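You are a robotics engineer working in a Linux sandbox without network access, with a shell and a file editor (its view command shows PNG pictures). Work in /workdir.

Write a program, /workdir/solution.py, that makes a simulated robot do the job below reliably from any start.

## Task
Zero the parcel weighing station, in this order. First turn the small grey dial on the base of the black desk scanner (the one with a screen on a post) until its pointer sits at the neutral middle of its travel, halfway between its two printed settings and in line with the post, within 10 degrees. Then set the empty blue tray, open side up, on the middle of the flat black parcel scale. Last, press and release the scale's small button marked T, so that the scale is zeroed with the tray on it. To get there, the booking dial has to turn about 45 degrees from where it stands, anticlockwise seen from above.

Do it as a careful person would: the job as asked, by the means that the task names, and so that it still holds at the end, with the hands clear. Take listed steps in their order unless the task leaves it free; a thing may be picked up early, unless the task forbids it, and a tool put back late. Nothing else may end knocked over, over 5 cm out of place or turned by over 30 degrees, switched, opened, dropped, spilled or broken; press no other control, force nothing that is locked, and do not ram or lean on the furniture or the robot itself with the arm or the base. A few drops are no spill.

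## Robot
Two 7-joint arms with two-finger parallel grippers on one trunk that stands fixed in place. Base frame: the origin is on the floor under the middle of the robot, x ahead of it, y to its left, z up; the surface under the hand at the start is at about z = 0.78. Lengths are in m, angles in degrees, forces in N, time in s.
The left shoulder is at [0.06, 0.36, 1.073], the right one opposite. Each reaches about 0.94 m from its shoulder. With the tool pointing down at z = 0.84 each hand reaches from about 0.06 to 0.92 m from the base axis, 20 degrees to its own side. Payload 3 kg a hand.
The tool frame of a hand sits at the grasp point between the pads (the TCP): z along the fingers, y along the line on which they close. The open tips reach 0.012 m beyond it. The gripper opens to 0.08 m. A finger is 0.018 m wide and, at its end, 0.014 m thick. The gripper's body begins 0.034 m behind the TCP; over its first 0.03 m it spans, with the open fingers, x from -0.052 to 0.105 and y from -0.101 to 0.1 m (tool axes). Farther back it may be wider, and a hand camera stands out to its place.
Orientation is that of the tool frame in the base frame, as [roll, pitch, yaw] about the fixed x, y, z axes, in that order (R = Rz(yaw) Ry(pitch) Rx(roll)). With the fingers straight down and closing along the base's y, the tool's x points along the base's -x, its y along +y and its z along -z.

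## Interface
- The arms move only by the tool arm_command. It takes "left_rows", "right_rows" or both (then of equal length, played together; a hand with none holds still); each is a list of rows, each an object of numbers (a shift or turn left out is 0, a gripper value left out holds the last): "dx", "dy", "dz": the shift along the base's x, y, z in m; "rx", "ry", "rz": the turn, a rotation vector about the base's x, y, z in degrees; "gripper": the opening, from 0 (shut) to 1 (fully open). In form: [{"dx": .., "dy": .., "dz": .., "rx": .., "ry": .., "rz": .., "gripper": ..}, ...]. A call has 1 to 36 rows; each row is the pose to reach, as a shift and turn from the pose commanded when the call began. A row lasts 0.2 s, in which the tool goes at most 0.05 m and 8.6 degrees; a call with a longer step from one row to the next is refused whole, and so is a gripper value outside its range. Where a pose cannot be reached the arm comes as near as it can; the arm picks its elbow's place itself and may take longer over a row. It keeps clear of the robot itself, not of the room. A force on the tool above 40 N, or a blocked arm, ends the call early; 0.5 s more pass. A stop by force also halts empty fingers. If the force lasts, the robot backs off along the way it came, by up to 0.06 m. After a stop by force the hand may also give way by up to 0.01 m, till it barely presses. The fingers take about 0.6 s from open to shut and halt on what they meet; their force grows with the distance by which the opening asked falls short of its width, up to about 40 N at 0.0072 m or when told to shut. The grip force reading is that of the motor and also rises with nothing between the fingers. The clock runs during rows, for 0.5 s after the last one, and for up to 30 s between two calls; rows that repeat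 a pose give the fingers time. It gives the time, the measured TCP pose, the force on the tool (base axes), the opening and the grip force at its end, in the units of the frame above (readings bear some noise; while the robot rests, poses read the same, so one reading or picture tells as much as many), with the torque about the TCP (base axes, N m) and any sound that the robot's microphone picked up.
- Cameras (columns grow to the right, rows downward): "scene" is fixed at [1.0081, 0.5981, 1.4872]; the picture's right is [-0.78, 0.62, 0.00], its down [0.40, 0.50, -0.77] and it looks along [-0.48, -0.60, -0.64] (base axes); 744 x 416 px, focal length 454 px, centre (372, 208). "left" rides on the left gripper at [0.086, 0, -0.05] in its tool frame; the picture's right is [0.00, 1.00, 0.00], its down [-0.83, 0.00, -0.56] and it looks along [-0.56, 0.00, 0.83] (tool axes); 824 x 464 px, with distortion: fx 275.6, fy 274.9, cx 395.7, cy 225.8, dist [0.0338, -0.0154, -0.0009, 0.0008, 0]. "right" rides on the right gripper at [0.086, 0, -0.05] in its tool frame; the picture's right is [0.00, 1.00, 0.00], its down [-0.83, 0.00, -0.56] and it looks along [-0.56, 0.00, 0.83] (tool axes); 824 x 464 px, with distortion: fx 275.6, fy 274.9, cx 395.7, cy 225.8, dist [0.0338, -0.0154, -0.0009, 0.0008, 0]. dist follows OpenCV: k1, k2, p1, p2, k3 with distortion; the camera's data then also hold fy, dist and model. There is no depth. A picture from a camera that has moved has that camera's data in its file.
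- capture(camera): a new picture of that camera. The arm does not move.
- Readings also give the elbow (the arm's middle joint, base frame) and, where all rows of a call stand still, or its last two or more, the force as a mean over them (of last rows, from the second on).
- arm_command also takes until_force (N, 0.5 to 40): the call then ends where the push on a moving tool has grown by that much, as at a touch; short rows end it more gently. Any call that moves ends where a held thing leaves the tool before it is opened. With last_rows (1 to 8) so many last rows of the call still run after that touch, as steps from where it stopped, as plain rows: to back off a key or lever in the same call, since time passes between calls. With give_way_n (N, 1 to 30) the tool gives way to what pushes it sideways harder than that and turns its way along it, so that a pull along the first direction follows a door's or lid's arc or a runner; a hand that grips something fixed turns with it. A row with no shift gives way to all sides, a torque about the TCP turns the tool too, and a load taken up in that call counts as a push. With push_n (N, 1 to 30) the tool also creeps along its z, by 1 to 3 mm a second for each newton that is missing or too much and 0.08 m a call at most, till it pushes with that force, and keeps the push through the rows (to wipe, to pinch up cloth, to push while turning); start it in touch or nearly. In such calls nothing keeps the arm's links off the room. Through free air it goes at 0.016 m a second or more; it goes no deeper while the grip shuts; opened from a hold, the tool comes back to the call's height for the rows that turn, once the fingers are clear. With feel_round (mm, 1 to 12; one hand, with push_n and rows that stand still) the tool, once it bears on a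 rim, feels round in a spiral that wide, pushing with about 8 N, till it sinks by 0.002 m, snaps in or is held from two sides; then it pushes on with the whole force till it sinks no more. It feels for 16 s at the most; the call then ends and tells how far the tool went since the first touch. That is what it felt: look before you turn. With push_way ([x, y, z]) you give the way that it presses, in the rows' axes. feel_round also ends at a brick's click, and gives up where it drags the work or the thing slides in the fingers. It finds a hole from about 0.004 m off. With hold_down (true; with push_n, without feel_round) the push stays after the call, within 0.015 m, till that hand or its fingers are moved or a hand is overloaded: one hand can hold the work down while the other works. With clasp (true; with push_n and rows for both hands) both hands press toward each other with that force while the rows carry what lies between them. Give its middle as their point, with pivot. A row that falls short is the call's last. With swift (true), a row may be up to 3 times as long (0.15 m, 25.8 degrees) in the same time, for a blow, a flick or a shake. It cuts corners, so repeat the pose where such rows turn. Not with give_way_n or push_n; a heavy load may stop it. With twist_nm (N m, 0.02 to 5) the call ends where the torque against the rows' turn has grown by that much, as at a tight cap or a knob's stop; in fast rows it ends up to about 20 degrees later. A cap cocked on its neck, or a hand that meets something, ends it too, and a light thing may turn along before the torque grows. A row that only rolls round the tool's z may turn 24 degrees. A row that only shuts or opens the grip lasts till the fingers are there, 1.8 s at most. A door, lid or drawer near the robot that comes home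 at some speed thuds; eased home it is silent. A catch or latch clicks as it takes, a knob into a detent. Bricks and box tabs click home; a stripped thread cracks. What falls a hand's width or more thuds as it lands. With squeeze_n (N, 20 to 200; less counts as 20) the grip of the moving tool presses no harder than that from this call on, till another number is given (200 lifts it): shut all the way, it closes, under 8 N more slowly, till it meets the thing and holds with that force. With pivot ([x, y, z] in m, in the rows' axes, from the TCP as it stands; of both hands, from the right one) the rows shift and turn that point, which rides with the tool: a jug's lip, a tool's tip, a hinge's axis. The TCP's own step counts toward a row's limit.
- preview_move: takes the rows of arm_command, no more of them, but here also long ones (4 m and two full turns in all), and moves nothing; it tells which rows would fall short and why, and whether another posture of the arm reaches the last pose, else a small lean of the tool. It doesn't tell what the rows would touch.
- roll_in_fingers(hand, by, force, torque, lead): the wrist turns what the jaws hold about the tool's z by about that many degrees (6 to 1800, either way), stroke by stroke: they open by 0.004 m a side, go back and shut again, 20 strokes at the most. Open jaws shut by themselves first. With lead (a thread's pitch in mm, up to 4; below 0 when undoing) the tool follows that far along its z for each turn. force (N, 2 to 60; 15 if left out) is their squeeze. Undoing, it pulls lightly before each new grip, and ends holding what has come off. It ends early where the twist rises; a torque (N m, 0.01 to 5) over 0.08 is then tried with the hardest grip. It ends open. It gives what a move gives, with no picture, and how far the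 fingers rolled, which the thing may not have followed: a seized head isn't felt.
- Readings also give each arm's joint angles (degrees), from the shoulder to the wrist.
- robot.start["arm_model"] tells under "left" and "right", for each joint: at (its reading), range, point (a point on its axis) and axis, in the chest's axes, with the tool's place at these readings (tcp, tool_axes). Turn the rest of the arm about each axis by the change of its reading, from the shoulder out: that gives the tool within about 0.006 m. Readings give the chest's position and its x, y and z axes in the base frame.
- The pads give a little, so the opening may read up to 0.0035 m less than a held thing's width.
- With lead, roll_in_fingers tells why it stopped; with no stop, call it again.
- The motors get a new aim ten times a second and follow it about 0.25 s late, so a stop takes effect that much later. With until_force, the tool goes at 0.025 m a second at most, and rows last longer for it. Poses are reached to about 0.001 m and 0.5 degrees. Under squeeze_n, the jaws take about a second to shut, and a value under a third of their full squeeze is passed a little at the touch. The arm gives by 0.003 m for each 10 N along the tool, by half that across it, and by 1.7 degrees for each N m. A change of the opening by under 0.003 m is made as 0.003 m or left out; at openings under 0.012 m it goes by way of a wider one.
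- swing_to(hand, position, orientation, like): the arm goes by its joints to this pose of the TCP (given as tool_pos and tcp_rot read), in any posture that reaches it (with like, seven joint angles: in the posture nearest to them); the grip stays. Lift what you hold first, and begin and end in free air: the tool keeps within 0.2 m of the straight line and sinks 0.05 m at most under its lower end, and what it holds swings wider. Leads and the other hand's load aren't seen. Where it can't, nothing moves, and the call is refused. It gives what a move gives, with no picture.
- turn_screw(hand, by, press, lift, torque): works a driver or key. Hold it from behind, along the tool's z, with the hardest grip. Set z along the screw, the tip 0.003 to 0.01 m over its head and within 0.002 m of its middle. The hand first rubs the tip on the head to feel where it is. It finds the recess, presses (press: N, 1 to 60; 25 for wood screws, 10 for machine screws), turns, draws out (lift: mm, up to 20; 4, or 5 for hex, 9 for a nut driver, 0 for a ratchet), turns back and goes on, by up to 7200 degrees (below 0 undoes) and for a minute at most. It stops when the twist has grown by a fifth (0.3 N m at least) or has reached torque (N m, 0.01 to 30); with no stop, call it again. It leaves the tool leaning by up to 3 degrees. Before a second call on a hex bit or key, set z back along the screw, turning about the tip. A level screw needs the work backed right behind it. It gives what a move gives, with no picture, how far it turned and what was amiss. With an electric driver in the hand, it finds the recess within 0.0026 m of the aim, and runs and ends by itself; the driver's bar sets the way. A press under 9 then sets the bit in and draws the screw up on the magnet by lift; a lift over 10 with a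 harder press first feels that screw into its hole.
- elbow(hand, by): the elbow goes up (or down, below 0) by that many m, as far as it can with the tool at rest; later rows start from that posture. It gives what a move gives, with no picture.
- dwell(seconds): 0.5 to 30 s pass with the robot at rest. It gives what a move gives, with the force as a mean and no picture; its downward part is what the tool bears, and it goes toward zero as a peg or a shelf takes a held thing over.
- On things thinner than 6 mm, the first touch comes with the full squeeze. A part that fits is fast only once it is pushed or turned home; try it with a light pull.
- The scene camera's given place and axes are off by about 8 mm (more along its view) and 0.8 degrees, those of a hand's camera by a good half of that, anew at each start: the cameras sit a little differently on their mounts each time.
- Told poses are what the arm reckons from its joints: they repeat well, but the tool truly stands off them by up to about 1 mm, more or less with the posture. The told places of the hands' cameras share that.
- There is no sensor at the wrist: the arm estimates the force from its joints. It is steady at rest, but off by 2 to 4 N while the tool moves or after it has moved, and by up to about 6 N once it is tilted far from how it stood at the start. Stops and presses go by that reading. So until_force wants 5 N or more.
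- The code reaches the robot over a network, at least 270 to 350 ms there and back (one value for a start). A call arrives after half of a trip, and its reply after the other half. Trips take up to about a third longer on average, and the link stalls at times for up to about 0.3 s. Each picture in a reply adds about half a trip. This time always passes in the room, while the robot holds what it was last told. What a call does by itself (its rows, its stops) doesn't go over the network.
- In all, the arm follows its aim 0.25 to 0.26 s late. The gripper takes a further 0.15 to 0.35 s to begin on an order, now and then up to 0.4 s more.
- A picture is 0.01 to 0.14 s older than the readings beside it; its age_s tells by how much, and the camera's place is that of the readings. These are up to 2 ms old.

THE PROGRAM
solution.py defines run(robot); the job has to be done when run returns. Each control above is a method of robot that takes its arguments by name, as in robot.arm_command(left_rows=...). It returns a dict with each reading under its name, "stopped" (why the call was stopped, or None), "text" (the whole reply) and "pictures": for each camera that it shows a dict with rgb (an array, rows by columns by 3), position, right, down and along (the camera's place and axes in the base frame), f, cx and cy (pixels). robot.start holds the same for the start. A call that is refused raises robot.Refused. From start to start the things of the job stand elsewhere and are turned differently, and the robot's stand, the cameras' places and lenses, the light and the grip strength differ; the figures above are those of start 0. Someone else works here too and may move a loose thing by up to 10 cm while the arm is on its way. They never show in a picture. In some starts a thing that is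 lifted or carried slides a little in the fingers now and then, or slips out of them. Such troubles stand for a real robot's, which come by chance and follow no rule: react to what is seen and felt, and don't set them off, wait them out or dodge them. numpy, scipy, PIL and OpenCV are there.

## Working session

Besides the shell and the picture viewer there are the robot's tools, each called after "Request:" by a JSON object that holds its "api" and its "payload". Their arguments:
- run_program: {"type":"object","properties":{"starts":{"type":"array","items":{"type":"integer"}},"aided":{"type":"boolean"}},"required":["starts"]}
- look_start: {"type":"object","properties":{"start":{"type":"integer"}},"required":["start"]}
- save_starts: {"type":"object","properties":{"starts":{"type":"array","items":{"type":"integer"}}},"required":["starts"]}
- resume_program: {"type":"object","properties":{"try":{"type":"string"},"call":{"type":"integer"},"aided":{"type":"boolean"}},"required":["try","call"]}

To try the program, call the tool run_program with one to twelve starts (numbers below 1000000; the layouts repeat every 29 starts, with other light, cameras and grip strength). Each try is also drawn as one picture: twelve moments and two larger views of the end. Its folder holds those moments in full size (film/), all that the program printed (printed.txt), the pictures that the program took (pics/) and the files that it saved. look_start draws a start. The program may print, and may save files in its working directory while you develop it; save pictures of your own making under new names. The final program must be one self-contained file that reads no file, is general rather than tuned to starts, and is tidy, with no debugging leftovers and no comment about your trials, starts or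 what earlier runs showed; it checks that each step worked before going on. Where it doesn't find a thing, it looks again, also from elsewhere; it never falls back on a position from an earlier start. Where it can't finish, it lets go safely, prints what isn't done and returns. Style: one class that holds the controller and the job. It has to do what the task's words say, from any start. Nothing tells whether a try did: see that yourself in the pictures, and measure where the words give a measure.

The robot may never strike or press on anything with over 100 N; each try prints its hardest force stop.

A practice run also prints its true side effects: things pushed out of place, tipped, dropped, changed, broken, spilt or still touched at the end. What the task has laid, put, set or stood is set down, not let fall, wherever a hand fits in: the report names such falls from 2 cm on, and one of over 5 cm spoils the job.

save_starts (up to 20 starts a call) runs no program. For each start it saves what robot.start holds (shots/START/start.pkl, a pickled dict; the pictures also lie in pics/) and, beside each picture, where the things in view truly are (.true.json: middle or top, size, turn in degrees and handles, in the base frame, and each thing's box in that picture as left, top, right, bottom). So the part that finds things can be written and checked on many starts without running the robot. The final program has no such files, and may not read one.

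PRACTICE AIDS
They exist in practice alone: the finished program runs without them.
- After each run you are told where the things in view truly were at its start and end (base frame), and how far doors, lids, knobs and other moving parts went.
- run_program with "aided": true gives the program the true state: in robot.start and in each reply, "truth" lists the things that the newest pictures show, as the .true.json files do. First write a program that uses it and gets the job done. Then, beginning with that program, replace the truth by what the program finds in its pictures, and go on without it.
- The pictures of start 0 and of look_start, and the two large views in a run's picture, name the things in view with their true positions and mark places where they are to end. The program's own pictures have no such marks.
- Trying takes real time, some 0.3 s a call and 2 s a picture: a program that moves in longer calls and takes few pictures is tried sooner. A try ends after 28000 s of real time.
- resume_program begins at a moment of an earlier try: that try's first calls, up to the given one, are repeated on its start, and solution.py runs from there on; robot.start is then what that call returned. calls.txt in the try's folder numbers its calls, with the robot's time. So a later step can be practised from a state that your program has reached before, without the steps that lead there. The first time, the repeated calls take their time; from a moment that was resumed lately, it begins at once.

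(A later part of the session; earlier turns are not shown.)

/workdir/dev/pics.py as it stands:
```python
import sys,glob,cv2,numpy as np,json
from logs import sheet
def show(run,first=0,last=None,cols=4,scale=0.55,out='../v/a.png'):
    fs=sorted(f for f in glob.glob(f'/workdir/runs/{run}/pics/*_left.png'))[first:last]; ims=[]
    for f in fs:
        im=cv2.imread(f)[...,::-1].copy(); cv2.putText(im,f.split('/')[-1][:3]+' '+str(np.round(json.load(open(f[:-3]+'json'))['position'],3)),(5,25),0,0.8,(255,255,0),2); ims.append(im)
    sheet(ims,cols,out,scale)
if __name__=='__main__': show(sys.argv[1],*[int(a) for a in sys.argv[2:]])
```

```bash
cd /workdir/dev && python -c "
from pics import show
show('015_start126',13,19,cols=3,scale=0.55,out='../v/a.png')
show('015_start129',13,19,cols=3,scale=0.55,out='../v/b.png')
"
```

```text
(no output)
```

View /workdir/v/a.png

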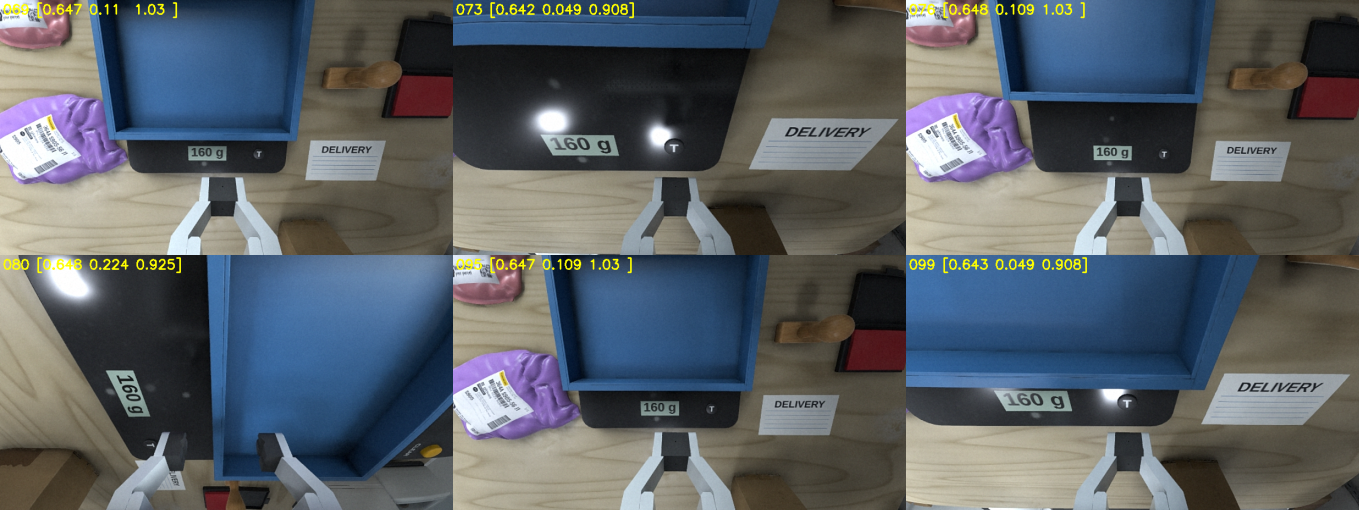

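View /workdir/v/b.png

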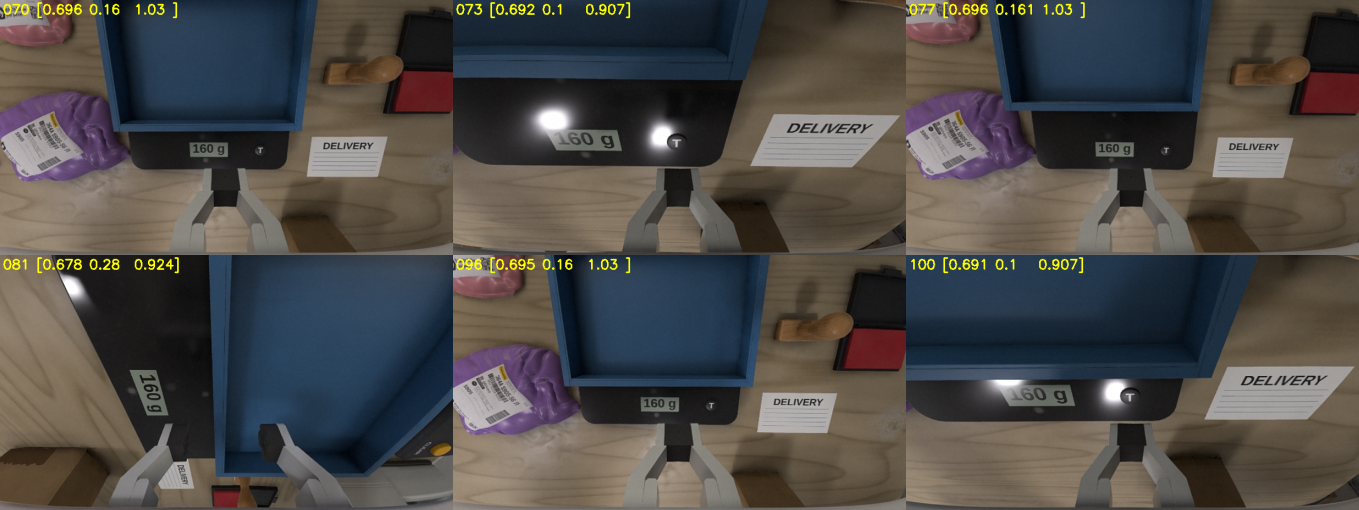

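Request:
{"api": "run_program", "payload": {"starts": [138,139,140,141,142,5003,71234,250777,480021,777001,903450,999331]}}

```text
start 138: the program ran to its end; ended at 117 s after 62 calls; force stops 0; side effects: none; picture: runs/016_start138/film.png
truly, at the start (base frame, m): booking dial middle [0.915, 0.18, 0.819], turned to 45.0 degrees (shut -45.0, open 45.0); weighing tray middle [0.341, -0.23, 0.795], turned 169.0 degrees; parcel scale pan top [0.688, 0.18, 0.808], turned -90.0 degrees; parcel scale tare button middle [0.555, 0.099, 0.809], slid to -0.0 (shut 0.0, open 0.002); ink pad middle [0.643, -0.16, 0.787], turned -90.0 degrees; delivery card middle [0.53, -0.06, 0.78], turned -90.0 degrees; rubber stamp middle [0.67, -0.03, 0.819], turned -90.0 degrees; ink pad lid middle [0.716, -0.16, 0.784], turned to 178.0 degrees (shut 0.0, open 178.0); parcel scale middle [0.67, 0.18, 0.794], turned -90.0 degrees; stained parcel middle [0.34, 0.0, 0.832], turned -90.0 degrees; print key middle [0.848, -0.1, 0.858], slid to -0.0 (shut 0.0, open 0.003); mailing bag middle [0.565, 0.441, 0.793], turned -164.0 degrees; printer power switch middle [0.847, -0.02, 0.859], turned to -12.0 degrees (shut -12.0, open 12.0); printer lid latch middle [0.883, -0.105, 0.864], slid to -0.0 (shut 0.0, open 0.006)
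truly, at the end (base frame, m): booking dial middle [0.915, 0.18, 0.819], turned to -0.4 degrees (shut -45.0, open 45.0); weighing tray middle [0.686, 0.183, 0.823], turned 91.0 degrees; parcel scale pan top [0.688, 0.18, 0.808], turned -90.0 degrees; parcel scale tare button middle [0.555, 0.099, 0.809], slid to -0.0 (shut 0.0, open 0.002); parcel scale middle [0.67, 0.18, 0.794], turned -90.0 degrees; rubber stamp middle [0.67, -0.03, 0.819], turned -90.0 degrees; delivery card middle [0.53, -0.06, 0.78], turned -90.0 degrees; stained parcel middle [0.34, 0.0, 0.832], turned -90.0 degrees; mailing bag middle [0.565, 0.441, 0.793], turned -164.0 degrees; printer power switch middle [0.847, -0.02, 0.859], turned to -12.0 degrees (shut -12.0, open 12.0); desk scanner middle [0.839, 0.18, 1.032], turned -90.0 degrees; ink pad middle [0.643, -0.16, 0.787], turned -90.0 degrees; clear key middle [0.925, 0.085, 0.813], slid to -0.0 (shut 0.0, open 0.003); print key middle [0.848, -0.1, 0.858], slid to -0.0 (shut 0.0, open 0.003); scanner power switch middle [0.925, 0.275, 0.814], turned to -12.0 degrees (shut -12.0, open 12.0); ink pad lid middle [0.716, -0.16, 0.784], turned to 178.0 degrees (shut 0.0, open 178.0)
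truly, parts that move: booking dial turns from -45 (shut) to 45 (open) degrees: 45 at the start, -0.5 to 45 on the way, -0.4 at the end; parcel scale tare button slides from 0 (shut) to 2 (open) mm: -0 at the start, -0 to 1.4 on the way, -0 at the end; ink pad lid turns from 0 (shut) to 178 (open) degrees: 178 at the start, 178 to 178 on the way, 178 at the end; print key slides from 0 (shut) to 3 (open) mm: -0 at the start, -0 to -0 on the way, -0 at the end; printer power switch turns from -12 (shut) to 12 (open) degrees: -12 at the start, -12 to -12 on the way, -12 at the end; printer lid latch slides from 0 (shut) to 6 (open) mm: -0 at the start, -0 to -0 on the way, -0 at the end; scanner power switch turns from -12 (shut) to 12 (open) degrees: -12 at the start, -12 to -12 on the way, -12 at the end; clear key slides from 0 (shut) to 3 (open) mm: -0 at the start, -0 to -0 on the way, -0 at the end
The dial's pointer is -0.0 degrees from its middle.
The tray is 4 mm from the middle of the scale, and the display reads 0 g.

start 139: the program ran to its end; ended at 118 s after 62 calls; force stops 0; side effects: none; picture: runs/016_start139/film.png
truly, at the start (base frame, m): booking dial middle [0.965, 0.23, 0.819], turned to 45.0 degrees (shut -45.0, open 45.0); weighing tray middle [0.382, -0.174, 0.795], turned 95.0 degrees; parcel scale pan top [0.738, 0.23, 0.808], turned -90.0 degrees; parcel scale tare button middle [0.605, 0.149, 0.809], slid to -0.0 (shut 0.0, open 0.002); parcel scale middle [0.72, 0.23, 0.794], turned -90.0 degrees; stained parcel middle [0.39, 0.05, 0.832], turned -90.0 degrees; mailing bag middle [0.615, 0.491, 0.793], turned -164.0 degrees; delivery card middle [0.58, -0.01, 0.78], turned -90.0 degrees; ink pad middle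 [0.693, -0.11, 0.787], turned -90.0 degrees; rubber stamp middle [0.72, 0.02, 0.819], turned -90.0 degrees; desk scanner middle [0.889, 0.23, 1.032], turned -90.0 degrees; ink pad lid middle [0.766, -0.11, 0.784], turned to 178.0 degrees (shut 0.0, open 178.0)
truly, at the end (base frame, m): booking dial middle [0.965, 0.23, 0.819], turned to -1.6 degrees (shut -45.0, open 45.0); weighing tray middle [0.739, 0.229, 0.823], turned 90.0 degrees; parcel scale pan top [0.738, 0.23, 0.808], turned -90.0 degrees; parcel scale tare button middle [0.605, 0.149, 0.809], slid to -0.0 (shut 0.0, open 0.002); parcel scale middle [0.72, 0.23, 0.794], turned -90.0 degrees; rubber stamp middle [0.72, 0.02, 0.819], turned -90.0 degrees; delivery card middle [0.58, -0.01, 0.78], turned -90.0 degrees; stained parcel middle [0.39, 0.05, 0.832], turned -90.0 degrees; mailing bag middle [0.615, 0.491, 0.793], turned -164.0 degrees; printer power switch middle [0.897, 0.03, 0.859], turned to -12.0 degrees (shut -12.0, open 12.0); desk scanner middle [0.889, 0.23, 1.032], turned -90.0 degrees; ink pad middle [0.693, -0.11, 0.787], turned -90.0 degrees; clear key middle [0.975, 0.135, 0.813], slid to -0.0 (shut 0.0, open 0.003); print key middle [0.898, -0.05, 0.858], slid to -0.0 (shut 0.0, open 0.003); ink pad lid middle [0.766, -0.11, 0.784], turned to 178.0 degrees (shut 0.0, open 178.0); label printer middle [0.946, -0.01, 0.82], turned -90.0 degrees
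truly, parts that move: booking dial turns from -45 (shut) to 45 (open) degrees: 45 at the start, -1.6 to 45 on the way, -1.6 at the end; parcel scale tare button slides from 0 (shut) to 2 (open) mm: -0 at the start, -0 to 1.5 on the way, -0 at the end; ink pad lid turns from 0 (shut) to 178 (open) degrees: 178 at the start, 178 to 178 on the way, 178 at the end; printer power switch turns from -12 (shut) to 12 (open) degrees: -12 at the start, -12 to -12 on the way, -12 at the end; print key slides from 0 (shut) to 3 (open) mm: -0 at the start, -0 to -0 on the way, -0 at the end; scanner power switch turns from -12 (shut) to 12 (open) degrees: -12 at the start, -12 to -12 on the way, -12 at the end; clear key slides from 0 (shut) to 3 (open) mm: -0 at the start, -0 to -0 on the way, -0 at the end; printer lid latch slides from 0 (shut) to 6 (open) mm: -0 at the start, -0 to -0 on the way, -0 at the end
The dial's pointer is 0.7 degrees from its middle.
The tray is 3 mm from the middle of the scale, and the display reads 0 g.

start 140: the program ran to its end; ended at 116 s after 62 calls; force stops 0; side effects: none; picture: runs/016_start140/film.png
truly, at the start (base frame, m): booking dial middle [0.915, 0.18, 0.819], turned to 45.0 degrees (shut -45.0, open 45.0); weighing tray middle [0.3, -0.234, 0.795], turned 113.0 degrees; parcel scale pan top [0.688, 0.18, 0.808], turned -90.0 degrees; parcel scale tare button middle [0.555, 0.099, 0.809], slid to -0.0 (shut 0.0, open 0.002); ink pad middle [0.643, -0.16, 0.787], turned -90.0 degrees; mailing bag middle [0.565, 0.441, 0.793], turned -164.0 degrees; ink pad lid middle [0.716, -0.16, 0.784], turned to 178.0 degrees (shut 0.0, open 178.0); rubber stamp middle [0.67, -0.03, 0.819], turned -90.0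 degrees; delivery card middle [0.53, -0.06, 0.78], turned -90.0 degrees; print key middle [0.848, -0.1, 0.858], slid to -0.0 (shut 0.0, open 0.003); scanner trigger middle [0.909, -0.25, 0.885], slid to -0.0 (shut 0.0, open 0.004); printer lid latch middle [0.883, -0.105, 0.864], slid to -0.0 (shut 0.0, open 0.006); hand scanner middle [0.911, -0.25, 0.866], turned -90.0 degrees; parcel scale middle [0.67, 0.18, 0.794], turned -90.0 degrees; printer power switch middle [0.847, -0.02, 0.859], turned to -12.0 degrees (shut -12.0, open 12.0); stained parcel middle [0.34, 0.0, 0.832], turned -90.0 degrees
truly, at the end (base frame, m): booking dial middle [0.915, 0.18, 0.819], turned to -1.9 degrees (shut -45.0, open 45.0); weighing tray middle [0.689, 0.179, 0.823], turned 90.0 degrees; parcel scale pan top [0.688, 0.18, 0.808], turned -90.0 degrees; parcel scale tare button middle [0.555, 0.099, 0.809], slid to -0.0 (shut 0.0, open 0.002); parcel scale middle [0.67, 0.18, 0.794], turned -90.0 degrees; rubber stamp middle [0.67, -0.03, 0.819], turned -90.0 degrees; delivery card middle [0.53, -0.06, 0.78], turned -90.0 degrees; stained parcel middle [0.34, 0.0, 0.832], turned -90.0 degrees; mailing bag middle [0.565, 0.441, 0.793], turned -164.0 degrees; printer power switch middle [0.847, -0.02, 0.859], turned to -12.0 degrees (shut -12.0, open 12.0); desk scanner middle [0.839, 0.18, 1.032], turned -90.0 degrees; ink pad middle [0.643, -0.16, 0.787], turned -90.0 degrees; clear key middle [0.925, 0.085, 0.813], slid to -0.0 (shut 0.0, open 0.003); print key middle [0.848, -0.1, 0.858], slid to -0.0 (shut 0.0, open 0.003); ink pad lid middle [0.716, -0.16, 0.784], turned to 178.0 degrees (shut 0.0, open 178.0); scanner power switch middle [0.925, 0.275, 0.814], turned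 to -12.0 degrees (shut -12.0, open 12.0)
truly, parts that move: booking dial turns from -45 (shut) to 45 (open) degrees: 45 at the start, -1.9 to 45 on the way, -1.9 at the end; parcel scale tare button slides from 0 (shut) to 2 (open) mm: -0 at the start, -0 to 1.4 on the way, -0 at the end; ink pad lid turns from 0 (shut) to 178 (open) degrees: 178 at the start, 178 to 178 on the way, 178 at the end; print key slides from 0 (shut) to 3 (open) mm: -0 at the start, -0 to -0 on the way, -0 at the end; scanner trigger slides from 0 (shut) to 4 (open) mm: -0 at the start, -0 to -0 on the way, -0 at the end; printer lid latch slides from 0 (shut) to 6 (open) mm: -0 at the start, -0 to -0 on the way, -0 at the end; printer power switch turns from -12 (shut) to 12 (open) degrees: -12 at the start, -12 to -12 on the way, -12 at the end; scanner power switch turns from -12 (shut) to 12 (open) degrees: -12 at the start, -12 to -12 on the way, -12 at the end
The dial's pointer is 1.9 degrees from its middle.
The tray is 1 mm from the middle of the scale, and the display reads 0 g.

start 141: the program ran to its end; ended at 140 s after 70 calls; force stops 0; side effects: none; picture: runs/016_start141/film.png
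truly, at the start (base frame, m): booking dial middle [0.965, 0.18, 0.819], turned to 45.0 degrees (shut -45.0, open 45.0); weighing tray middle [0.335, -0.194, 0.795], turned -164.0 degrees; parcel scale pan top [0.738, 0.18, 0.808], turned -90.0 degrees; parcel scale tare button middle [0.605, 0.099, 0.809], slid to -0.0 (shut 0.0, open 0.002); stained parcel middle [0.39, 0.0, 0.832], turned -90.0 degrees; delivery card middle [0.58, -0.06, 0.78], turned -90.0 degrees; parcel scale middle [0.72, 0.18, 0.794], turned -90.0 degrees; mailing bag middle [0.615, 0.441, 0.793], turned -164.0 degrees; ink pad middle [0.693, -0.16, 0.787], turned -90.0 degrees; rubber stamp middle [0.72, -0.03, 0.819], turned -90.0 degrees; ink pad lid middle [0.766, -0.16, 0.784], turned to 178.0 degrees (shut 0.0, open 178.0)
truly, at the end (base frame, m): booking dial middle [0.965, 0.18, 0.819], turned to 0.6 degrees (shut -45.0, open 45.0); weighing tray middle [0.739, 0.182, 0.823], turned 90.0 degrees; parcel scale pan top [0.738, 0.18, 0.808], turned -90.0 degrees; parcel scale tare button middle [0.605, 0.099, 0.809], slid to -0.0 (shut 0.0, open 0.002); parcel scale middle [0.72, 0.18, 0.794], turned -90.0 degrees; rubber stamp middle [0.72, -0.03, 0.819], turned -90.0 degrees; delivery card middle [0.58, -0.06, 0.78], turned -90.0 degrees; stained parcel middle [0.39, 0.0, 0.832], turned -90.0 degrees; mailing bag middle [0.615, 0.441, 0.793], turned -164.0 degrees; printer power switch middle [0.897, -0.02, 0.859], turned to -12.0 degrees (shut -12.0, open 12.0); desk scanner middle [0.889, 0.18, 1.032], turned -90.0 degrees; ink pad middle [0.693, -0.16, 0.787], turned -90.0 degrees; clear key middle [0.975, 0.085, 0.813], slid to -0.0 (shut 0.0, open 0.003); print key middle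 [0.898, -0.1, 0.858], slid to -0.0 (shut 0.0, open 0.003); scanner power switch middle [0.975, 0.275, 0.814], turned to -12.0 degrees (shut -12.0, open 12.0); ink pad lid middle [0.766, -0.16, 0.784], turned to 178.0 degrees (shut 0.0, open 178.0)
truly, parts that move: booking dial turns from -45 (shut) to 45 (open) degrees: 45 at the start, 0.6 to 45 on the way, 0.6 at the end; parcel scale tare button slides from 0 (shut) to 2 (open) mm: -0 at the start, -0 to 1.5 on the way, -0 at the end; ink pad lid turns from 0 (shut) to 178 (open) degrees: 178 at the start, 178 to 178 on the way, 178 at the end; printer power switch turns from -12 (shut) to 12 (open) degrees: -12 at the start, -12 to -12 on the way, -12 at the end; scanner power switch turns from -12 (shut) to 12 (open) degrees: -12 at the start, -12 to -12 on the way, -12 at the end; clear key slides from 0 (shut) to 3 (open) mm: -0 at the start, -0 to -0 on the way, -0 at the end; print key slides from 0 (shut) to 3 (open) mm: -0 at the start, -0 to -0 on the way, -0 at the end; printer lid latch slides from 0 (shut) to 6 (open) mm: -0 at the start, -0 to -0 on the way, -0 at the end
The dial's pointer is -0.8 degrees from its middle.
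The tray has moved.
The tray is 1 mm from the middle of the scale, and the display reads 0 g.

start 142: the program ran to its end; ended at 158 s after 83 calls; force stops 0; side effects: none; picture: runs/016_start142/film.png
truly, at the start (base frame, m): booking dial middle [0.915, 0.18, 0.819], turned to 45.0 degrees (shut -45.0, open 45.0); weighing tray middle [0.29, -0.223, 0.795], turned -156.0 degrees; parcel scale pan top [0.688, 0.18, 0.808], turned -90.0 degrees; parcel scale tare button middle [0.555, 0.099, 0.809], slid to -0.0 (shut 0.0, open 0.002); delivery card middle [0.53, -0.06, 0.78], turned -90.0 degrees; rubber stamp middle [0.67, -0.03, 0.819], turned -90.0 degrees; ink pad middle [0.643, -0.16, 0.787], turned -90.0 degrees; stained parcel middle [0.34, 0.0, 0.832], turned -90.0 degrees; ink pad lid middle [0.716, -0.16, 0.784], turned to 178.0 degrees (shut 0.0, open 178.0); parcel scale middle [0.67, 0.18, 0.794], turned -90.0 degrees; print key middle [0.848, -0.1, 0.858], slid to -0.0 (shut 0.0, open 0.003); desk scanner middle [0.839, 0.18, 1.032], turned -90.0 degrees; printer power switch middle [0.847, -0.02, 0.859], turned to -12.0 degrees (shut -12.0, open 12.0); mailing bag middle [0.565, 0.441, 0.793], turned -164.0 degrees; printer lid latch middle [0.883, -0.105, 0.864], slid to -0.0 (shut 0.0, open 0.006); scanner trigger middle [0.909, -0.25, 0.885], slid to -0.0 (shut 0.0, open 0.004)
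truly, at the end (base frame, m): booking dial middle [0.915, 0.18, 0.819], turned to -0.6 degrees (shut -45.0, open 45.0); weighing tray middle [0.688, 0.181, 0.823], turned 90.0 degrees; parcel scale pan top [0.688, 0.18, 0.808], turned -90.0 degrees; parcel scale tare button middle [0.555, 0.099, 0.809], slid to -0.0 (shut 0.0, open 0.002); parcel scale middle [0.67, 0.18, 0.794], turned -90.0 degrees; rubber stamp middle [0.67, -0.03, 0.819], turned -90.0 degrees; delivery card middle [0.53, -0.06, 0.78], turned -90.0 degrees; stained parcel middle [0.34, 0.0, 0.832], turned -90.0 degrees; mailing bag middle [0.565, 0.441, 0.793], turned -164.0 degrees; printer power switch middle [0.847, -0.02, 0.859], turned to -12.0 degrees (shut -12.0, open 12.0); desk scanner middle [0.839, 0.18, 1.032], turned -90.0 degrees; ink pad middle [0.643, -0.16, 0.787], turned -90.0 degrees; clear key middle [0.925, 0.085, 0.813], slid to -0.0 (shut 0.0, open 0.003); print key middle [0.848, -0.1, 0.858], slid to -0.0 (shut 0.0, open 0.003); scanner power switch middle [0.925, 0.275, 0.814], turned to -12.0 degrees (shut -12.0, open 12.0); ink pad lid middle [0.716, -0.16, 0.784], turned to 178.0 degrees (shut 0.0, open 178.0)
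truly, parts that move: booking dial turns from -45 (shut) to 45 (open) degrees: 45 at the start, -0.6 to 45 on the way, -0.6 at the end; parcel scale tare button slides from 0 (shut) to 2 (open) mm: -0 at the start, -0 to 1.6 on the way, -0 at the end; ink pad lid turns from 0 (shut) to 178 (open) degrees: 178 at the start, 178 to 178 on the way, 178 at the end; print key slides from 0 (shut) to 3 (open) mm: -0 at the start, -0 to -0 on the way, -0 at the end; printer power switch turns from -12 (shut) to 12 (open) degrees: -12 at the start, -12 to -12 on the way, -12 at the end; printer lid latch slides from 0 (shut) to 6 (open) mm: -0 at the start, -0 to -0 on the way, -0 at the end; scanner trigger slides from 0 (shut) to 4 (open) mm: -0 at the start, -0 to -0 on the way, -0 at the end; scanner power switch turns from -12 (shut) to 12 (open) degrees: -12 at the start, -12 to -12 on the way, -12 at the end
The dial's pointer is 0.4 degrees from its middle.
The tray has moved on the scale.
The tray is 1 mm from the middle of the scale, and the display reads 0 g.

start 5003: the program ran to its end; ended at 118 s after 62 calls; force stops 0; side effects: none; picture: runs/016_start5003/film.png
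truly, at the start (base frame, m): booking dial middle [0.915, 0.23, 0.819], turned to 45.0 degrees (shut -45.0, open 45.0); weighing tray middle [0.395, -0.23, 0.795], turned -2.0 degrees; parcel scale pan top [0.688, 0.23, 0.808], turned -90.0 degrees; parcel scale tare button middle [0.555, 0.149, 0.809], slid to -0.0 (shut 0.0, open 0.002); stained parcel middle [0.34, 0.05, 0.832], turned -90.0 degrees; delivery card middle [0.53, -0.01, 0.78], turned -90.0 degrees; mailing bag middle [0.565, 0.491, 0.793], turned -164.0 degrees; ink pad middle [0.644, -0.11, 0.787], turned -90.0 degrees; rubber stamp middle [0.67, 0.02, 0.819], turned -90.0 degrees; parcel scale middle [0.67, 0.23, 0.794], turned -90.0 degrees
truly, at the end (base frame, m): booking dial middle [0.915, 0.23, 0.819], turned to 1.9 degrees (shut -45.0, open 45.0); weighing tray middle [0.688, 0.23, 0.823], turned -90.0 degrees; parcel scale pan top [0.688, 0.23, 0.808], turned -90.0 degrees; parcel scale tare button middle [0.555, 0.149, 0.809], slid to -0.0 (shut 0.0, open 0.002); parcel scale middle [0.67, 0.23, 0.794], turned -90.0 degrees; rubber stamp middle [0.67, 0.02, 0.819], turned -90.0 degrees; delivery card middle [0.53, -0.01, 0.78], turned -90.0 degrees; stained parcel middle [0.34, 0.05, 0.832], turned -90.0 degrees; mailing bag middle [0.565, 0.491, 0.793], turned -164.0 degrees; printer power switch middle [0.847, 0.03, 0.859], turned to -12.0 degrees (shut -12.0, open 12.0); desk scanner middle [0.839, 0.23, 1.032], turned -90.0 degrees; ink pad middle [0.644, -0.11, 0.787], turned -90.0 degrees; clear key middle [0.925, 0.135, 0.813], slid to -0.0 (shut 0.0, open 0.003); print key middle [0.848, -0.05, 0.858], slid to -0.0 (shut 0.0, open 0.003); scanner power switch middle [0.924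, 0.325, 0.814], turned to -12.0 degrees (shut -12.0, open 12.0); ink pad lid middle [0.716, -0.11, 0.784], turned to 178.0 degrees (shut 0.0, open 178.0)
truly, parts that move: booking dial turns from -45 (shut) to 45 (open) degrees: 45 at the start, 1.9 to 45 on the way, 1.9 at the end; parcel scale tare button slides from 0 (shut) to 2 (open) mm: -0 at the start, -0 to 1.6 on the way, -0 at the end; printer power switch turns from -12 (shut) to 12 (open) degrees: -12 at the start, -12 to -12 on the way, -12 at the end; ink pad lid turns from 0 (shut) to 178 (open) degrees: 178 at the start, 178 to 178 on the way, 178 at the end; print key slides from 0 (shut) to 3 (open) mm: -0 at the start, -0 to -0 on the way, -0 at the end; clear key slides from 0 (shut) to 3 (open) mm: -0 at the start, -0 to -0 on the way, -0 at the end; scanner power switch turns from -12 (shut) to 12 (open) degrees: -12 at the start, -12 to -12 on the way, -12 at the end; printer lid latch slides from 0 (shut) to 6 (open) mm: -0 at the start, -0 to -0 on the way, -0 at the end
The dial's pointer is -2.1 degrees from its middle.
The tray is 1 mm from the middle of the scale, and the display reads 0 g.

start 71234: the program ran to its end; ended at 118 s after 62 calls; force stops 0; side effects: none; picture: runs/016_start71234/film.png
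truly, at the start (base frame, m): booking dial middle [0.915, 0.13, 0.819], turned to 45.0 degrees (shut -45.0, open 45.0); weighing tray middle [0.324, -0.278, 0.795], turned -140.0 degrees; parcel scale pan top [0.688, 0.13, 0.808], turned -90.0 degrees; parcel scale tare button middle [0.555, 0.049, 0.809], slid to -0.0 (shut 0.0, open 0.002); mailing bag middle [0.565, 0.391, 0.793], turned -164.0 degrees; ink pad middle [0.643, -0.21, 0.787], turned -90.0 degrees; rubber stamp middle [0.67, -0.08, 0.819], turned -90.0 degrees; delivery card middle [0.53, -0.11, 0.78], turned -90.0 degrees; parcel scale middle [0.67, 0.13, 0.794], turned -90.0 degrees; ink pad lid middle [0.716, -0.21, 0.784], turned to 178.0 degrees (shut 0.0, open 178.0); print key middle [0.848, -0.15, 0.858], slid to -0.0 (shut 0.0, open 0.003); stained parcel middle [0.34, -0.05, 0.832], turned -90.0 degrees; printer power switch middle [0.847, -0.07, 0.859], turned to -12.0 degrees (shut -12.0, open 12.0); printer lid latch middle [0.883, -0.155, 0.864], slid to -0.0 (shut 0.0, open 0.006); scanner trigger middle [0.909, -0.3, 0.885], slid to -0.0 (shut 0.0, open 0.004); hand scanner middle [0.911, -0.3, 0.866], turned -90.0 degrees
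truly, at the end (base frame, m): booking dial middle [0.914, 0.13, 0.819], turned to 1.0 degrees (shut -45.0, open 45.0); weighing tray middle [0.689, 0.131, 0.823], turned -90.0 degrees; parcel scale pan top [0.688, 0.13, 0.808], turned -90.0 degrees; parcel scale tare button middle [0.555, 0.049, 0.809], slid to -0.0 (shut 0.0, open 0.002); parcel scale middle [0.67, 0.13, 0.794], turned -90.0 degrees; rubber stamp middle [0.67, -0.08, 0.819], turned -90.0 degrees; delivery card middle [0.53, -0.11, 0.78], turned -90.0 degrees; stained parcel middle [0.34, -0.05, 0.832], turned -90.0 degrees; mailing bag middle [0.565, 0.391, 0.793], turned -164.0 degrees; printer power switch middle [0.847, -0.07, 0.859], turned to -12.0 degrees (shut -12.0, open 12.0); desk scanner middle [0.839, 0.13, 1.032], turned -90.0 degrees; ink pad middle [0.643, -0.21, 0.787], turned -90.0 degrees; clear key middle [0.925, 0.035, 0.813], slid to -0.0 (shut 0.0, open 0.003); print key middle [0.848, -0.15, 0.858], slid to -0.0 (shut 0.0, open 0.003); scanner power switch middle [0.924, 0.225, 0.814], turned to -12.0 degrees (shut -12.0, open 12.0); ink pad lid middle [0.716, -0.21, 0.784], turned to 178.0 degrees (shut 0.0, open 178.0)
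truly, parts that move: booking dial turns from -45 (shut) to 45 (open) degrees: 45 at the start, 0.9 to 45 on the way, 1 at the end; parcel scale tare button slides from 0 (shut) to 2 (open) mm: -0 at the start, -0 to 1.6 on the way, -0 at the end; ink pad lid turns from 0 (shut) to 178 (open) degrees: 178 at the start, 178 to 178 on the way, 178 at the end; print key slides from 0 (shut) to 3 (open) mm: -0 at the start, -0 to -0 on the way, -0 at the end; printer power switch turns from -12 (shut) to 12 (open) degrees: -12 at the start, -12 to -12 on the way, -12 at the end; printer lid latch slides from 0 (shut) to 6 (open) mm: -0 at the start, -0 to -0 on the way, -0 at the end; scanner trigger slides from 0 (shut) to 4 (open) mm: -0 at the start, -0 to -0 on the way, -0 at the end; scanner power switch turns from -12 (shut) to 12 (open) degrees: -12 at the start, -12 to -12 on the way, -12 at the end
The dial's pointer is -1.2 degrees from its middle.
The tray is 1 mm from the middle of the scale, and the display reads 0 g.

start 250777: the program ran to its end; ended at 139 s after 70 calls; force stops 0; side effects: none; picture: runs/016_start250777/film.png
truly, at the start (base frame, m): booking dial middle [0.915, 0.18, 0.819], turned to 45.0 degrees (shut -45.0, open 45.0); weighing tray middle [0.331, -0.214, 0.795], turned -100.0 degrees; parcel scale pan top [0.688, 0.18, 0.808], turned -90.0 degrees; parcel scale tare button middle [0.555, 0.099, 0.809], slid to -0.0 (shut 0.0, open 0.002); print key middle [0.848, -0.1, 0.858], slid to -0.0 (shut 0.0, open 0.003); ink pad middle [0.643, -0.16, 0.787], turned -90.0 degrees; rubber stamp middle [0.67, -0.03, 0.819], turned -90.0 degrees; ink pad lid middle [0.716, -0.16, 0.784], turned to 178.0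 degrees (shut 0.0, open 178.0); printer lid latch middle [0.883, -0.105, 0.864], slid to -0.0 (shut 0.0, open 0.006); printer power switch middle [0.847, -0.02, 0.859], turned to -12.0 degrees (shut -12.0, open 12.0); scanner trigger middle [0.909, -0.25, 0.885], slid to -0.0 (shut 0.0, open 0.004); hand scanner middle [0.911, -0.25, 0.866], turned -90.0 degrees; delivery card middle [0.53, -0.06, 0.78], turned -90.0 degrees; label printer middle [0.896, -0.06, 0.82], turned -90.0 degrees; printer lid middle [0.951, -0.06, 0.868], turned to 0.0 degrees (shut 0.0, open 105.0); label roll middle [0.94, -0.06, 0.828], turned 0.0 degrees
truly, at the end (base frame, m): booking dial middle [0.915, 0.18, 0.819], turned to 1.0 degrees (shut -45.0, open 45.0); weighing tray middle [0.686, 0.183, 0.823], turned -89.0 degrees; parcel scale pan top [0.688, 0.18, 0.808], turned -90.0 degrees; parcel scale tare button middle [0.555, 0.099, 0.809], slid to -0.0 (shut 0.0, open 0.002); parcel scale middle [0.67, 0.18, 0.794], turned -90.0 degrees; rubber stamp middle [0.67, -0.03, 0.819], turned -90.0 degrees; delivery card middle [0.53, -0.06, 0.78], turned -90.0 degrees; stained parcel middle [0.34, 0.0, 0.832], turned -90.0 degrees; mailing bag middle [0.565, 0.441, 0.793], turned -164.0 degrees; printer power switch middle [0.847, -0.02, 0.859], turned to -12.0 degrees (shut -12.0, open 12.0); desk scanner middle [0.839, 0.18, 1.032], turned -90.0 degrees; ink pad middle [0.643, -0.16, 0.787], turned -90.0 degrees; clear key middle [0.925, 0.085, 0.813], slid to -0.0 (shut 0.0, open 0.003); ink pad lid middle [0.716, -0.16, 0.784], turned to 178.0 degrees (shut 0.0, open 178.0); label printer middle [0.896, -0.06, 0.82], turned -90.0 degrees; mailing bag middle [0.829, 0.432, 0.796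], turned -104.0 degrees
truly, parts that move: booking dial turns from -45 (shut) to 45 (open) degrees: 45 at the start, 1 to 45 on the way, 1 at the end; parcel scale tare button slides from 0 (shut) to 2 (open) mm: -0 at the start, -0 to 1.5 on the way, -0 at the end; print key slides from 0 (shut) to 3 (open) mm: -0 at the start, -0 to -0 on the way, -0 at the end; ink pad lid turns from 0 (shut) to 178 (open) degrees: 178 at the start, 178 to 178 on the way, 178 at the end; printer lid latch slides from 0 (shut) to 6 (open) mm: -0 at the start, -0 to -0 on the way, -0 at the end; printer power switch turns from -12 (shut) to 12 (open) degrees: -12 at the start, -12 to -12 on the way, -12 at the end; scanner trigger slides from 0 (shut) to 4 (open) mm: -0 at the start, -0 to -0 on the way, -0 at the end; printer lid turns from 0 (shut) to 105 (open) degrees: 0 at the start, 0 to 0 on the way, 0 at the end
The dial's pointer is -1.6 degrees from its middle.
The tray has moved.
The tray is 4 mm from the middle of the scale, and the display reads 0 g.

start 480021: the program ran to its end; ended at 170 s after 90 calls; force stops 0; side effects: none; picture: runs/016_start480021/film.png
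truly, at the start (base frame, m): booking dial middle [0.965, 0.18, 0.819], turned to 45.0 degrees (shut -45.0, open 45.0); weighing tray middle [0.357, -0.234, 0.795], turned 69.0 degrees; parcel scale pan top [0.738, 0.18, 0.808], turned -90.0 degrees; parcel scale tare button middle [0.605, 0.099, 0.809], slid to -0.0 (shut 0.0, open 0.002); mailing bag middle [0.615, 0.441, 0.793], turned -164.0 degrees; delivery card middle [0.58, -0.06, 0.78], turned -90.0 degrees; ink pad middle [0.693, -0.16, 0.787], turned -90.0 degrees; stained parcel middle [0.39, 0.0, 0.832], turned -90.0 degrees; rubber stamp middle [0.72, -0.03, 0.819], turned -90.0 degrees; ink pad lid middle [0.766, -0.16, 0.784], turned to 178.0 degrees (shut 0.0, open 178.0); parcel scale middle [0.72, 0.18, 0.794], turned -90.0 degrees
truly, at the end (base frame, m): booking dial middle [0.965, 0.18, 0.819], turned to 0.6 degrees (shut -45.0, open 45.0); weighing tray middle [0.743, 0.2, 0.823], turned 85.0 degrees; parcel scale pan top [0.741, 0.2, 0.808], turned -96.0 degrees; parcel scale tare button middle [0.601, 0.133, 0.809], slid to -0.0 (shut 0.0, open 0.002); parcel scale middle [0.723, 0.202, 0.794], turned -96.0 degrees; rubber stamp middle [0.734, -0.039, 0.819], turned -98.0 degrees; mailing bag middle [0.615, 0.441, 0.793], turned -164.0 degrees; delivery card middle [0.584, -0.059, 0.78], turned -90.0 degrees; stained parcel middle [0.39, 0.0, 0.832], turned -90.0 degrees; desk scanner middle [0.889, 0.18, 1.032], turned -90.0 degrees; printer power switch middle [0.897, -0.02, 0.859], turned to -12.0 degrees (shut -12.0, open 12.0); scanner power switch middle [0.975, 0.275, 0.814], turned to -12.0 degrees (shut -12.0, open 12.0); clear key middle [0.975, 0.085, 0.813], slid to -0.0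 (shut 0.0, open 0.003); mailing bag middle [0.879, 0.432, 0.796], turned -104.0 degrees; ink pad middle [0.693, -0.16, 0.787], turned -90.0 degrees; print key middle [0.898, -0.1, 0.858], slid to -0.0 (shut 0.0, open 0.003)
truly, parts that move: booking dial turns from -45 (shut) to 45 (open) degrees: 45 at the start, 0.6 to 45 on the way, 0.6 at the end; parcel scale tare button slides from 0 (shut) to 2 (open) mm: -0 at the start, -0 to 1.6 on the way, -0 at the end; ink pad lid turns from 0 (shut) to 178 (open) degrees: 178 at the start, 178 to 178 on the way, 178 at the end; printer power switch turns from -12 (shut) to 12 (open) degrees: -12 at the start, -12 to -12 on the way, -12 at the end; scanner power switch turns from -12 (shut) to 12 (open) degrees: -12 at the start, -12 to -12 on the way, -12 at the end; clear key slides from 0 (shut) to 3 (open) mm: -0 at the start, -0 to -0 on the way, -0 at the end; print key slides from 0 (shut) to 3 (open) mm: -0 at the start, -0 to -0 on the way, -0 at the end; printer lid latch slides from 0 (shut) to 6 (open) mm: -0 at the start, -0 to -0 on the way, -0 at the end
The dial's pointer is -1.2 degrees from its middle.
The tray has slipped in the fingers.
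The tray is 2 mm from the middle of the scale, and the display reads 0 g.

start 777001: the program ran to its end; ended at 113 s after 62 calls; force stops 0; side effects: none; picture: runs/016_start777001/film.png
truly, at the start (base frame, m): booking dial middle [0.915, 0.23, 0.819], turned to 45.0 degrees (shut -45.0, open 45.0); weighing tray middle [0.287, -0.166, 0.795], turned -53.0 degrees; parcel scale pan top [0.688, 0.23, 0.808], turned -90.0 degrees; parcel scale tare button middle [0.555, 0.149, 0.809], slid to -0.0 (shut 0.0, open 0.002); ink pad middle [0.643, -0.11, 0.787], turned -90.0 degrees; ink pad lid middle [0.716, -0.11, 0.784], turned to 178.0 degrees (shut 0.0, open 178.0); delivery card middle [0.53, -0.01, 0.78], turned -90.0 degrees; rubber stamp middle [0.67, 0.02, 0.819], turned -90.0 degrees; print key middle [0.848, -0.05, 0.858], slid to -0.0 (shut 0.0, open 0.003); stained parcel middle [0.34, 0.05, 0.832], turned -90.0 degrees; mailing bag middle [0.565, 0.491, 0.793], turned -164.0 degrees; parcel scale middle [0.67, 0.23, 0.794], turned -90.0 degrees; scanner trigger middle [0.909, -0.2, 0.885], slid to -0.0 (shut 0.0, open 0.004); printer lid latch middle [0.883, -0.055, 0.864], slid to -0.0 (shut 0.0, open 0.006); hand scanner middle [0.911, -0.2, 0.866], turned -90.0 degrees; printer power switch middle [0.847, 0.03, 0.859], turned to -12.0 degrees (shut -12.0, open 12.0)
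truly, at the end (base frame, m): booking dial middle [0.914, 0.23, 0.819], turned to 1.2 degrees (shut -45.0, open 45.0); weighing tray middle [0.687, 0.233, 0.823], turned -89.0 degrees; parcel scale pan top [0.688, 0.23, 0.808], turned -90.0 degrees; parcel scale tare button middle [0.555, 0.149, 0.809], slid to -0.0 (shut 0.0, open 0.002); parcel scale middle [0.67, 0.23, 0.794], turned -90.0 degrees; rubber stamp middle [0.67, 0.02, 0.819], turned -90.0 degrees; delivery card middle [0.53, -0.01, 0.78], turned -90.0 degrees; stained parcel middle [0.34, 0.05, 0.832], turned -90.0 degrees; mailing bag middle [0.565, 0.491, 0.793], turned -164.0 degrees; printer power switch middle [0.847, 0.03, 0.859], turned to -12.0 degrees (shut -12.0, open 12.0); desk scanner middle [0.839, 0.23, 1.032], turned -90.0 degrees; ink pad middle [0.643, -0.11, 0.787], turned -90.0 degrees; clear key middle [0.925, 0.135, 0.813], slid to -0.0 (shut 0.0, open 0.003); print key middle [0.848, -0.05, 0.858], slid to -0.0 (shut 0.0, open 0.003); scanner power switch middle [0.924, 0.325, 0.814], turned to -12.0 degrees (shut -12.0, open 12.0); ink pad lid middle [0.716, -0.11, 0.784], turned to 178.0 degrees (shut 0.0, open 178.0)
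truly, parts that move: booking dial turns from -45 (shut) to 45 (open) degrees: 45 at the start, 1.2 to 45 on the way, 1.2 at the end; parcel scale tare button slides from 0 (shut) to 2 (open) mm: -0 at the start, -0 to 1.6 on the way, -0 at the end; ink pad lid turns from 0 (shut) to 178 (open) degrees: 178 at the start, 178 to 178 on the way, 178 at the end; print key slides from 0 (shut) to 3 (open) mm: -0 at the start, -0 to -0 on the way, -0 at the end; scanner trigger slides from 0 (shut) to 4 (open) mm: -0 at the start, -0 to -0 on the way, -0 at the end; printer lid latch slides from 0 (shut) to 6 (open) mm: -0 at the start, -0 to -0 on the way, -0 at the end; printer power switch turns from -12 (shut) to 12 (open) degrees: -12 at the start, -12 to -12 on the way, -12 at the end; clear key slides from 0 (shut) to 3 (open) mm: -0 at the start, -0 to -0 on the way, -0 at the end
The dial's pointer is -1.6 degrees from its middle.
The tray is 3 mm from the middle of the scale, and the display reads 0 g.

start 903450: the program ran to its end; ended at 162 s after 83 calls; force stops 0; side effects: none; picture: runs/016_start903450/film.png
truly, at the start (base frame, m): booking dial middle [0.965, 0.18, 0.819], turned to 45.0 degrees (shut -45.0, open 45.0); weighing tray middle [0.357, -0.234, 0.795], turned 69.0 degrees; parcel scale pan top [0.738, 0.18, 0.808], turned -90.0 degrees; parcel scale tare button middle [0.605, 0.099, 0.809], slid to -0.0 (shut 0.0, open 0.002); ink pad middle [0.693, -0.16, 0.787], turned -90.0 degrees; mailing bag middle [0.615, 0.441, 0.793], turned -164.0 degrees; ink pad lid middle [0.766, -0.16, 0.784], turned to 178.0 degrees (shut 0.0, open 178.0); delivery card middle [0.58, -0.06, 0.78], turned -90.0 degrees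; rubber stamp middle [0.72, -0.03, 0.819], turned -90.0 degrees; parcel scale middle [0.72, 0.18, 0.794], turned -90.0 degrees; print key middle [0.898, -0.1, 0.858], slid to -0.0 (shut 0.0, open 0.003); scanner trigger middle [0.959, -0.25, 0.885], slid to -0.0 (shut 0.0, open 0.004); stained parcel middle [0.39, 0.0, 0.832], turned -90.0 degrees; hand scanner middle [0.961, -0.25, 0.866], turned -90.0 degrees; printer lid latch middle [0.933, -0.105, 0.864], slid to -0.0 (shut 0.0, open 0.006); printer power switch middle [0.897, -0.02, 0.859], turned to -12.0 degrees (shut -12.0, open 12.0)
truly, at the end (base frame, m): booking dial middle [0.965, 0.18, 0.819], turned to 1.2 degrees (shut -45.0, open 45.0); weighing tray middle [0.737, 0.181, 0.823], turned 90.0 degrees; parcel scale pan top [0.738, 0.18, 0.808], turned -90.0 degrees; parcel scale tare button middle [0.605, 0.099, 0.809], slid to -0.0 (shut 0.0, open 0.002); parcel scale middle [0.72, 0.18, 0.794], turned -90.0 degrees; rubber stamp middle [0.72, -0.03, 0.819], turned -90.0 degrees; delivery card middle [0.58, -0.06, 0.78], turned -90.0 degrees; stained parcel middle [0.39, 0.0, 0.832], turned -90.0 degrees; mailing bag middle [0.615, 0.441, 0.793], turned -164.0 degrees; printer power switch middle [0.897, -0.02, 0.859], turned to -12.0 degrees (shut -12.0, open 12.0); desk scanner middle [0.889, 0.18, 1.032], turned -90.0 degrees; ink pad middle [0.693, -0.16, 0.787], turned -90.0 degrees; clear key middle [0.975, 0.085, 0.813], slid to -0.0 (shut 0.0, open 0.003); print key middle [0.898, -0.1, 0.858], slid to -0.0 (shut 0.0, open 0.003); scanner power switch middle [0.975, 0.275, 0.814], turned to -12.0 degrees (shut -12.0, open 12.0); ink pad lid middle [0.766, -0.16, 0.784], turned to 178.0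 degrees (shut 0.0, open 178.0)
truly, parts that move: booking dial turns from -45 (shut) to 45 (open) degrees: 45 at the start, 1.1 to 45 on the way, 1.2 at the end; parcel scale tare button slides from 0 (shut) to 2 (open) mm: -0 at the start, -0 to 1.5 on the way, -0 at the end; ink pad lid turns from 0 (shut) to 178 (open) degrees: 178 at the start, 178 to 178 on the way, 178 at the end; print key slides from 0 (shut) to 3 (open) mm: -0 at the start, -0 to -0 on the way, -0 at the end; scanner trigger slides from 0 (shut) to 4 (open) mm: -0 at the start, -0 to -0 on the way, -0 at the end; printer lid latch slides from 0 (shut) to 6 (open) mm: -0 at the start, -0 to -0 on the way, -0 at the end; printer power switch turns from -12 (shut) to 12 (open) degrees: -12 at the start, -12 to -12 on the way, -12 at the end; scanner power switch turns from -12 (shut) to 12 (open) degrees: -12 at the start, -12 to -12 on the way, -12 at the end
The dial's pointer is -2.1 degrees from its middle.
The tray has moved on the scale.
The tray is 2 mm from the middle of the scale, and the display reads 0 g.

start 999331: the program ran to its end; ended at 130 s after 70 calls; force stops 0; side effects: none; picture: runs/016_start999331/film.png
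truly, at the start (base frame, m): booking dial middle [0.915, 0.18, 0.819], turned to 45.0 degrees (shut -45.0, open 45.0); weighing tray middle [0.344, -0.225, 0.795], turned -87.0 degrees; parcel scale pan top [0.688, 0.18, 0.808], turned -90.0 degrees; parcel scale tare button middle [0.555, 0.099, 0.809], slid to -0.0 (shut 0.0, open 0.002); delivery card middle [0.53, -0.06, 0.78], turned -90.0 degrees; stained parcel middle [0.34, 0.0, 0.832], turned -90.0 degrees; ink pad middle [0.643, -0.16, 0.787], turned -90.0 degrees; rubber stamp middle [0.67, -0.03, 0.819], turned -90.0 degrees; ink pad lid middle [0.716, -0.16, 0.784], turned to 178.0 degrees (shut 0.0, open 178.0); print key middle [0.848, -0.1, 0.858], slid to -0.0 (shut 0.0, open 0.003); mailing bag middle [0.565, 0.441, 0.793], turned -164.0 degrees; parcel scale middle [0.67, 0.18, 0.794], turned -90.0 degrees; printer power switch middle [0.847, -0.02, 0.859], turned to -12.0 degrees (shut -12.0, open 12.0); printer lid latch middle [0.883, -0.105, 0.864], slid to -0.0 (shut 0.0, open 0.006)
truly, at the end (base frame, m): booking dial middle [0.915, 0.18, 0.819], turned to 1.3 degrees (shut -45.0, open 45.0); weighing tray middle [0.687, 0.181, 0.823], turned -90.0 degrees; parcel scale pan top [0.688, 0.18, 0.808], turned -90.0 degrees; parcel scale tare button middle [0.555, 0.099, 0.809], slid to -0.0 (shut 0.0, open 0.002); parcel scale middle [0.67, 0.18, 0.794], turned -90.0 degrees; rubber stamp middle [0.67, -0.03, 0.819], turned -90.0 degrees; delivery card middle [0.53, -0.06, 0.78], turned -90.0 degrees; stained parcel middle [0.34, 0.0, 0.832], turned -90.0 degrees; mailing bag middle [0.565, 0.441, 0.793], turned -164.0 degrees; printer power switch middle [0.847, -0.02, 0.859], turned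 to -12.0 degrees (shut -12.0, open 12.0); desk scanner middle [0.839, 0.18, 1.032], turned -90.0 degrees; ink pad middle [0.643, -0.16, 0.787], turned -90.0 degrees; clear key middle [0.925, 0.085, 0.813], slid to -0.0 (shut 0.0, open 0.003); print key middle [0.848, -0.1, 0.858], slid to -0.0 (shut 0.0, open 0.003); ink pad lid middle [0.716, -0.16, 0.784], turned to 178.0 degrees (shut 0.0, open 178.0); scanner power switch middle [0.925, 0.275, 0.814], turned to -12.0 degrees (shut -12.0, open 12.0)
truly, parts that move: booking dial turns from -45 (shut) to 45 (open) degrees: 45 at the start, 1.2 to 45 on the way, 1.3 at the end; parcel scale tare button slides from 0 (shut) to 2 (open) mm: -0 at the start, -0 to 1.4 on the way, -0 at the end; ink pad lid turns from 0 (shut) to 178 (open) degrees: 178 at the start, 178 to 178 on the way, 178 at the end; print key slides from 0 (shut) to 3 (open) mm: -0 at the start, -0 to -0 on the way, -0 at the end; printer power switch turns from -12 (shut) to 12 (open) degrees: -12 at the start, -12 to -12 on the way, -12 at the end; printer lid latch slides from 0 (shut) to 6 (open) mm: -0 at the start, -0 to -0 on the way, -0 at the end; scanner power switch turns from -12 (shut) to 12 (open) degrees: -12 at the start, -12 to -12 on the way, -12 at the end; clear key slides from 0 (shut) to 3 (open) mm: -0 at the start, -0 to -0 on the way, -0 at the end
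The dial's pointer is -1.2 degrees from its middle.
The tray has moved.
The tray is 1 mm from the middle of the scale, and the display reads 0 g.
```

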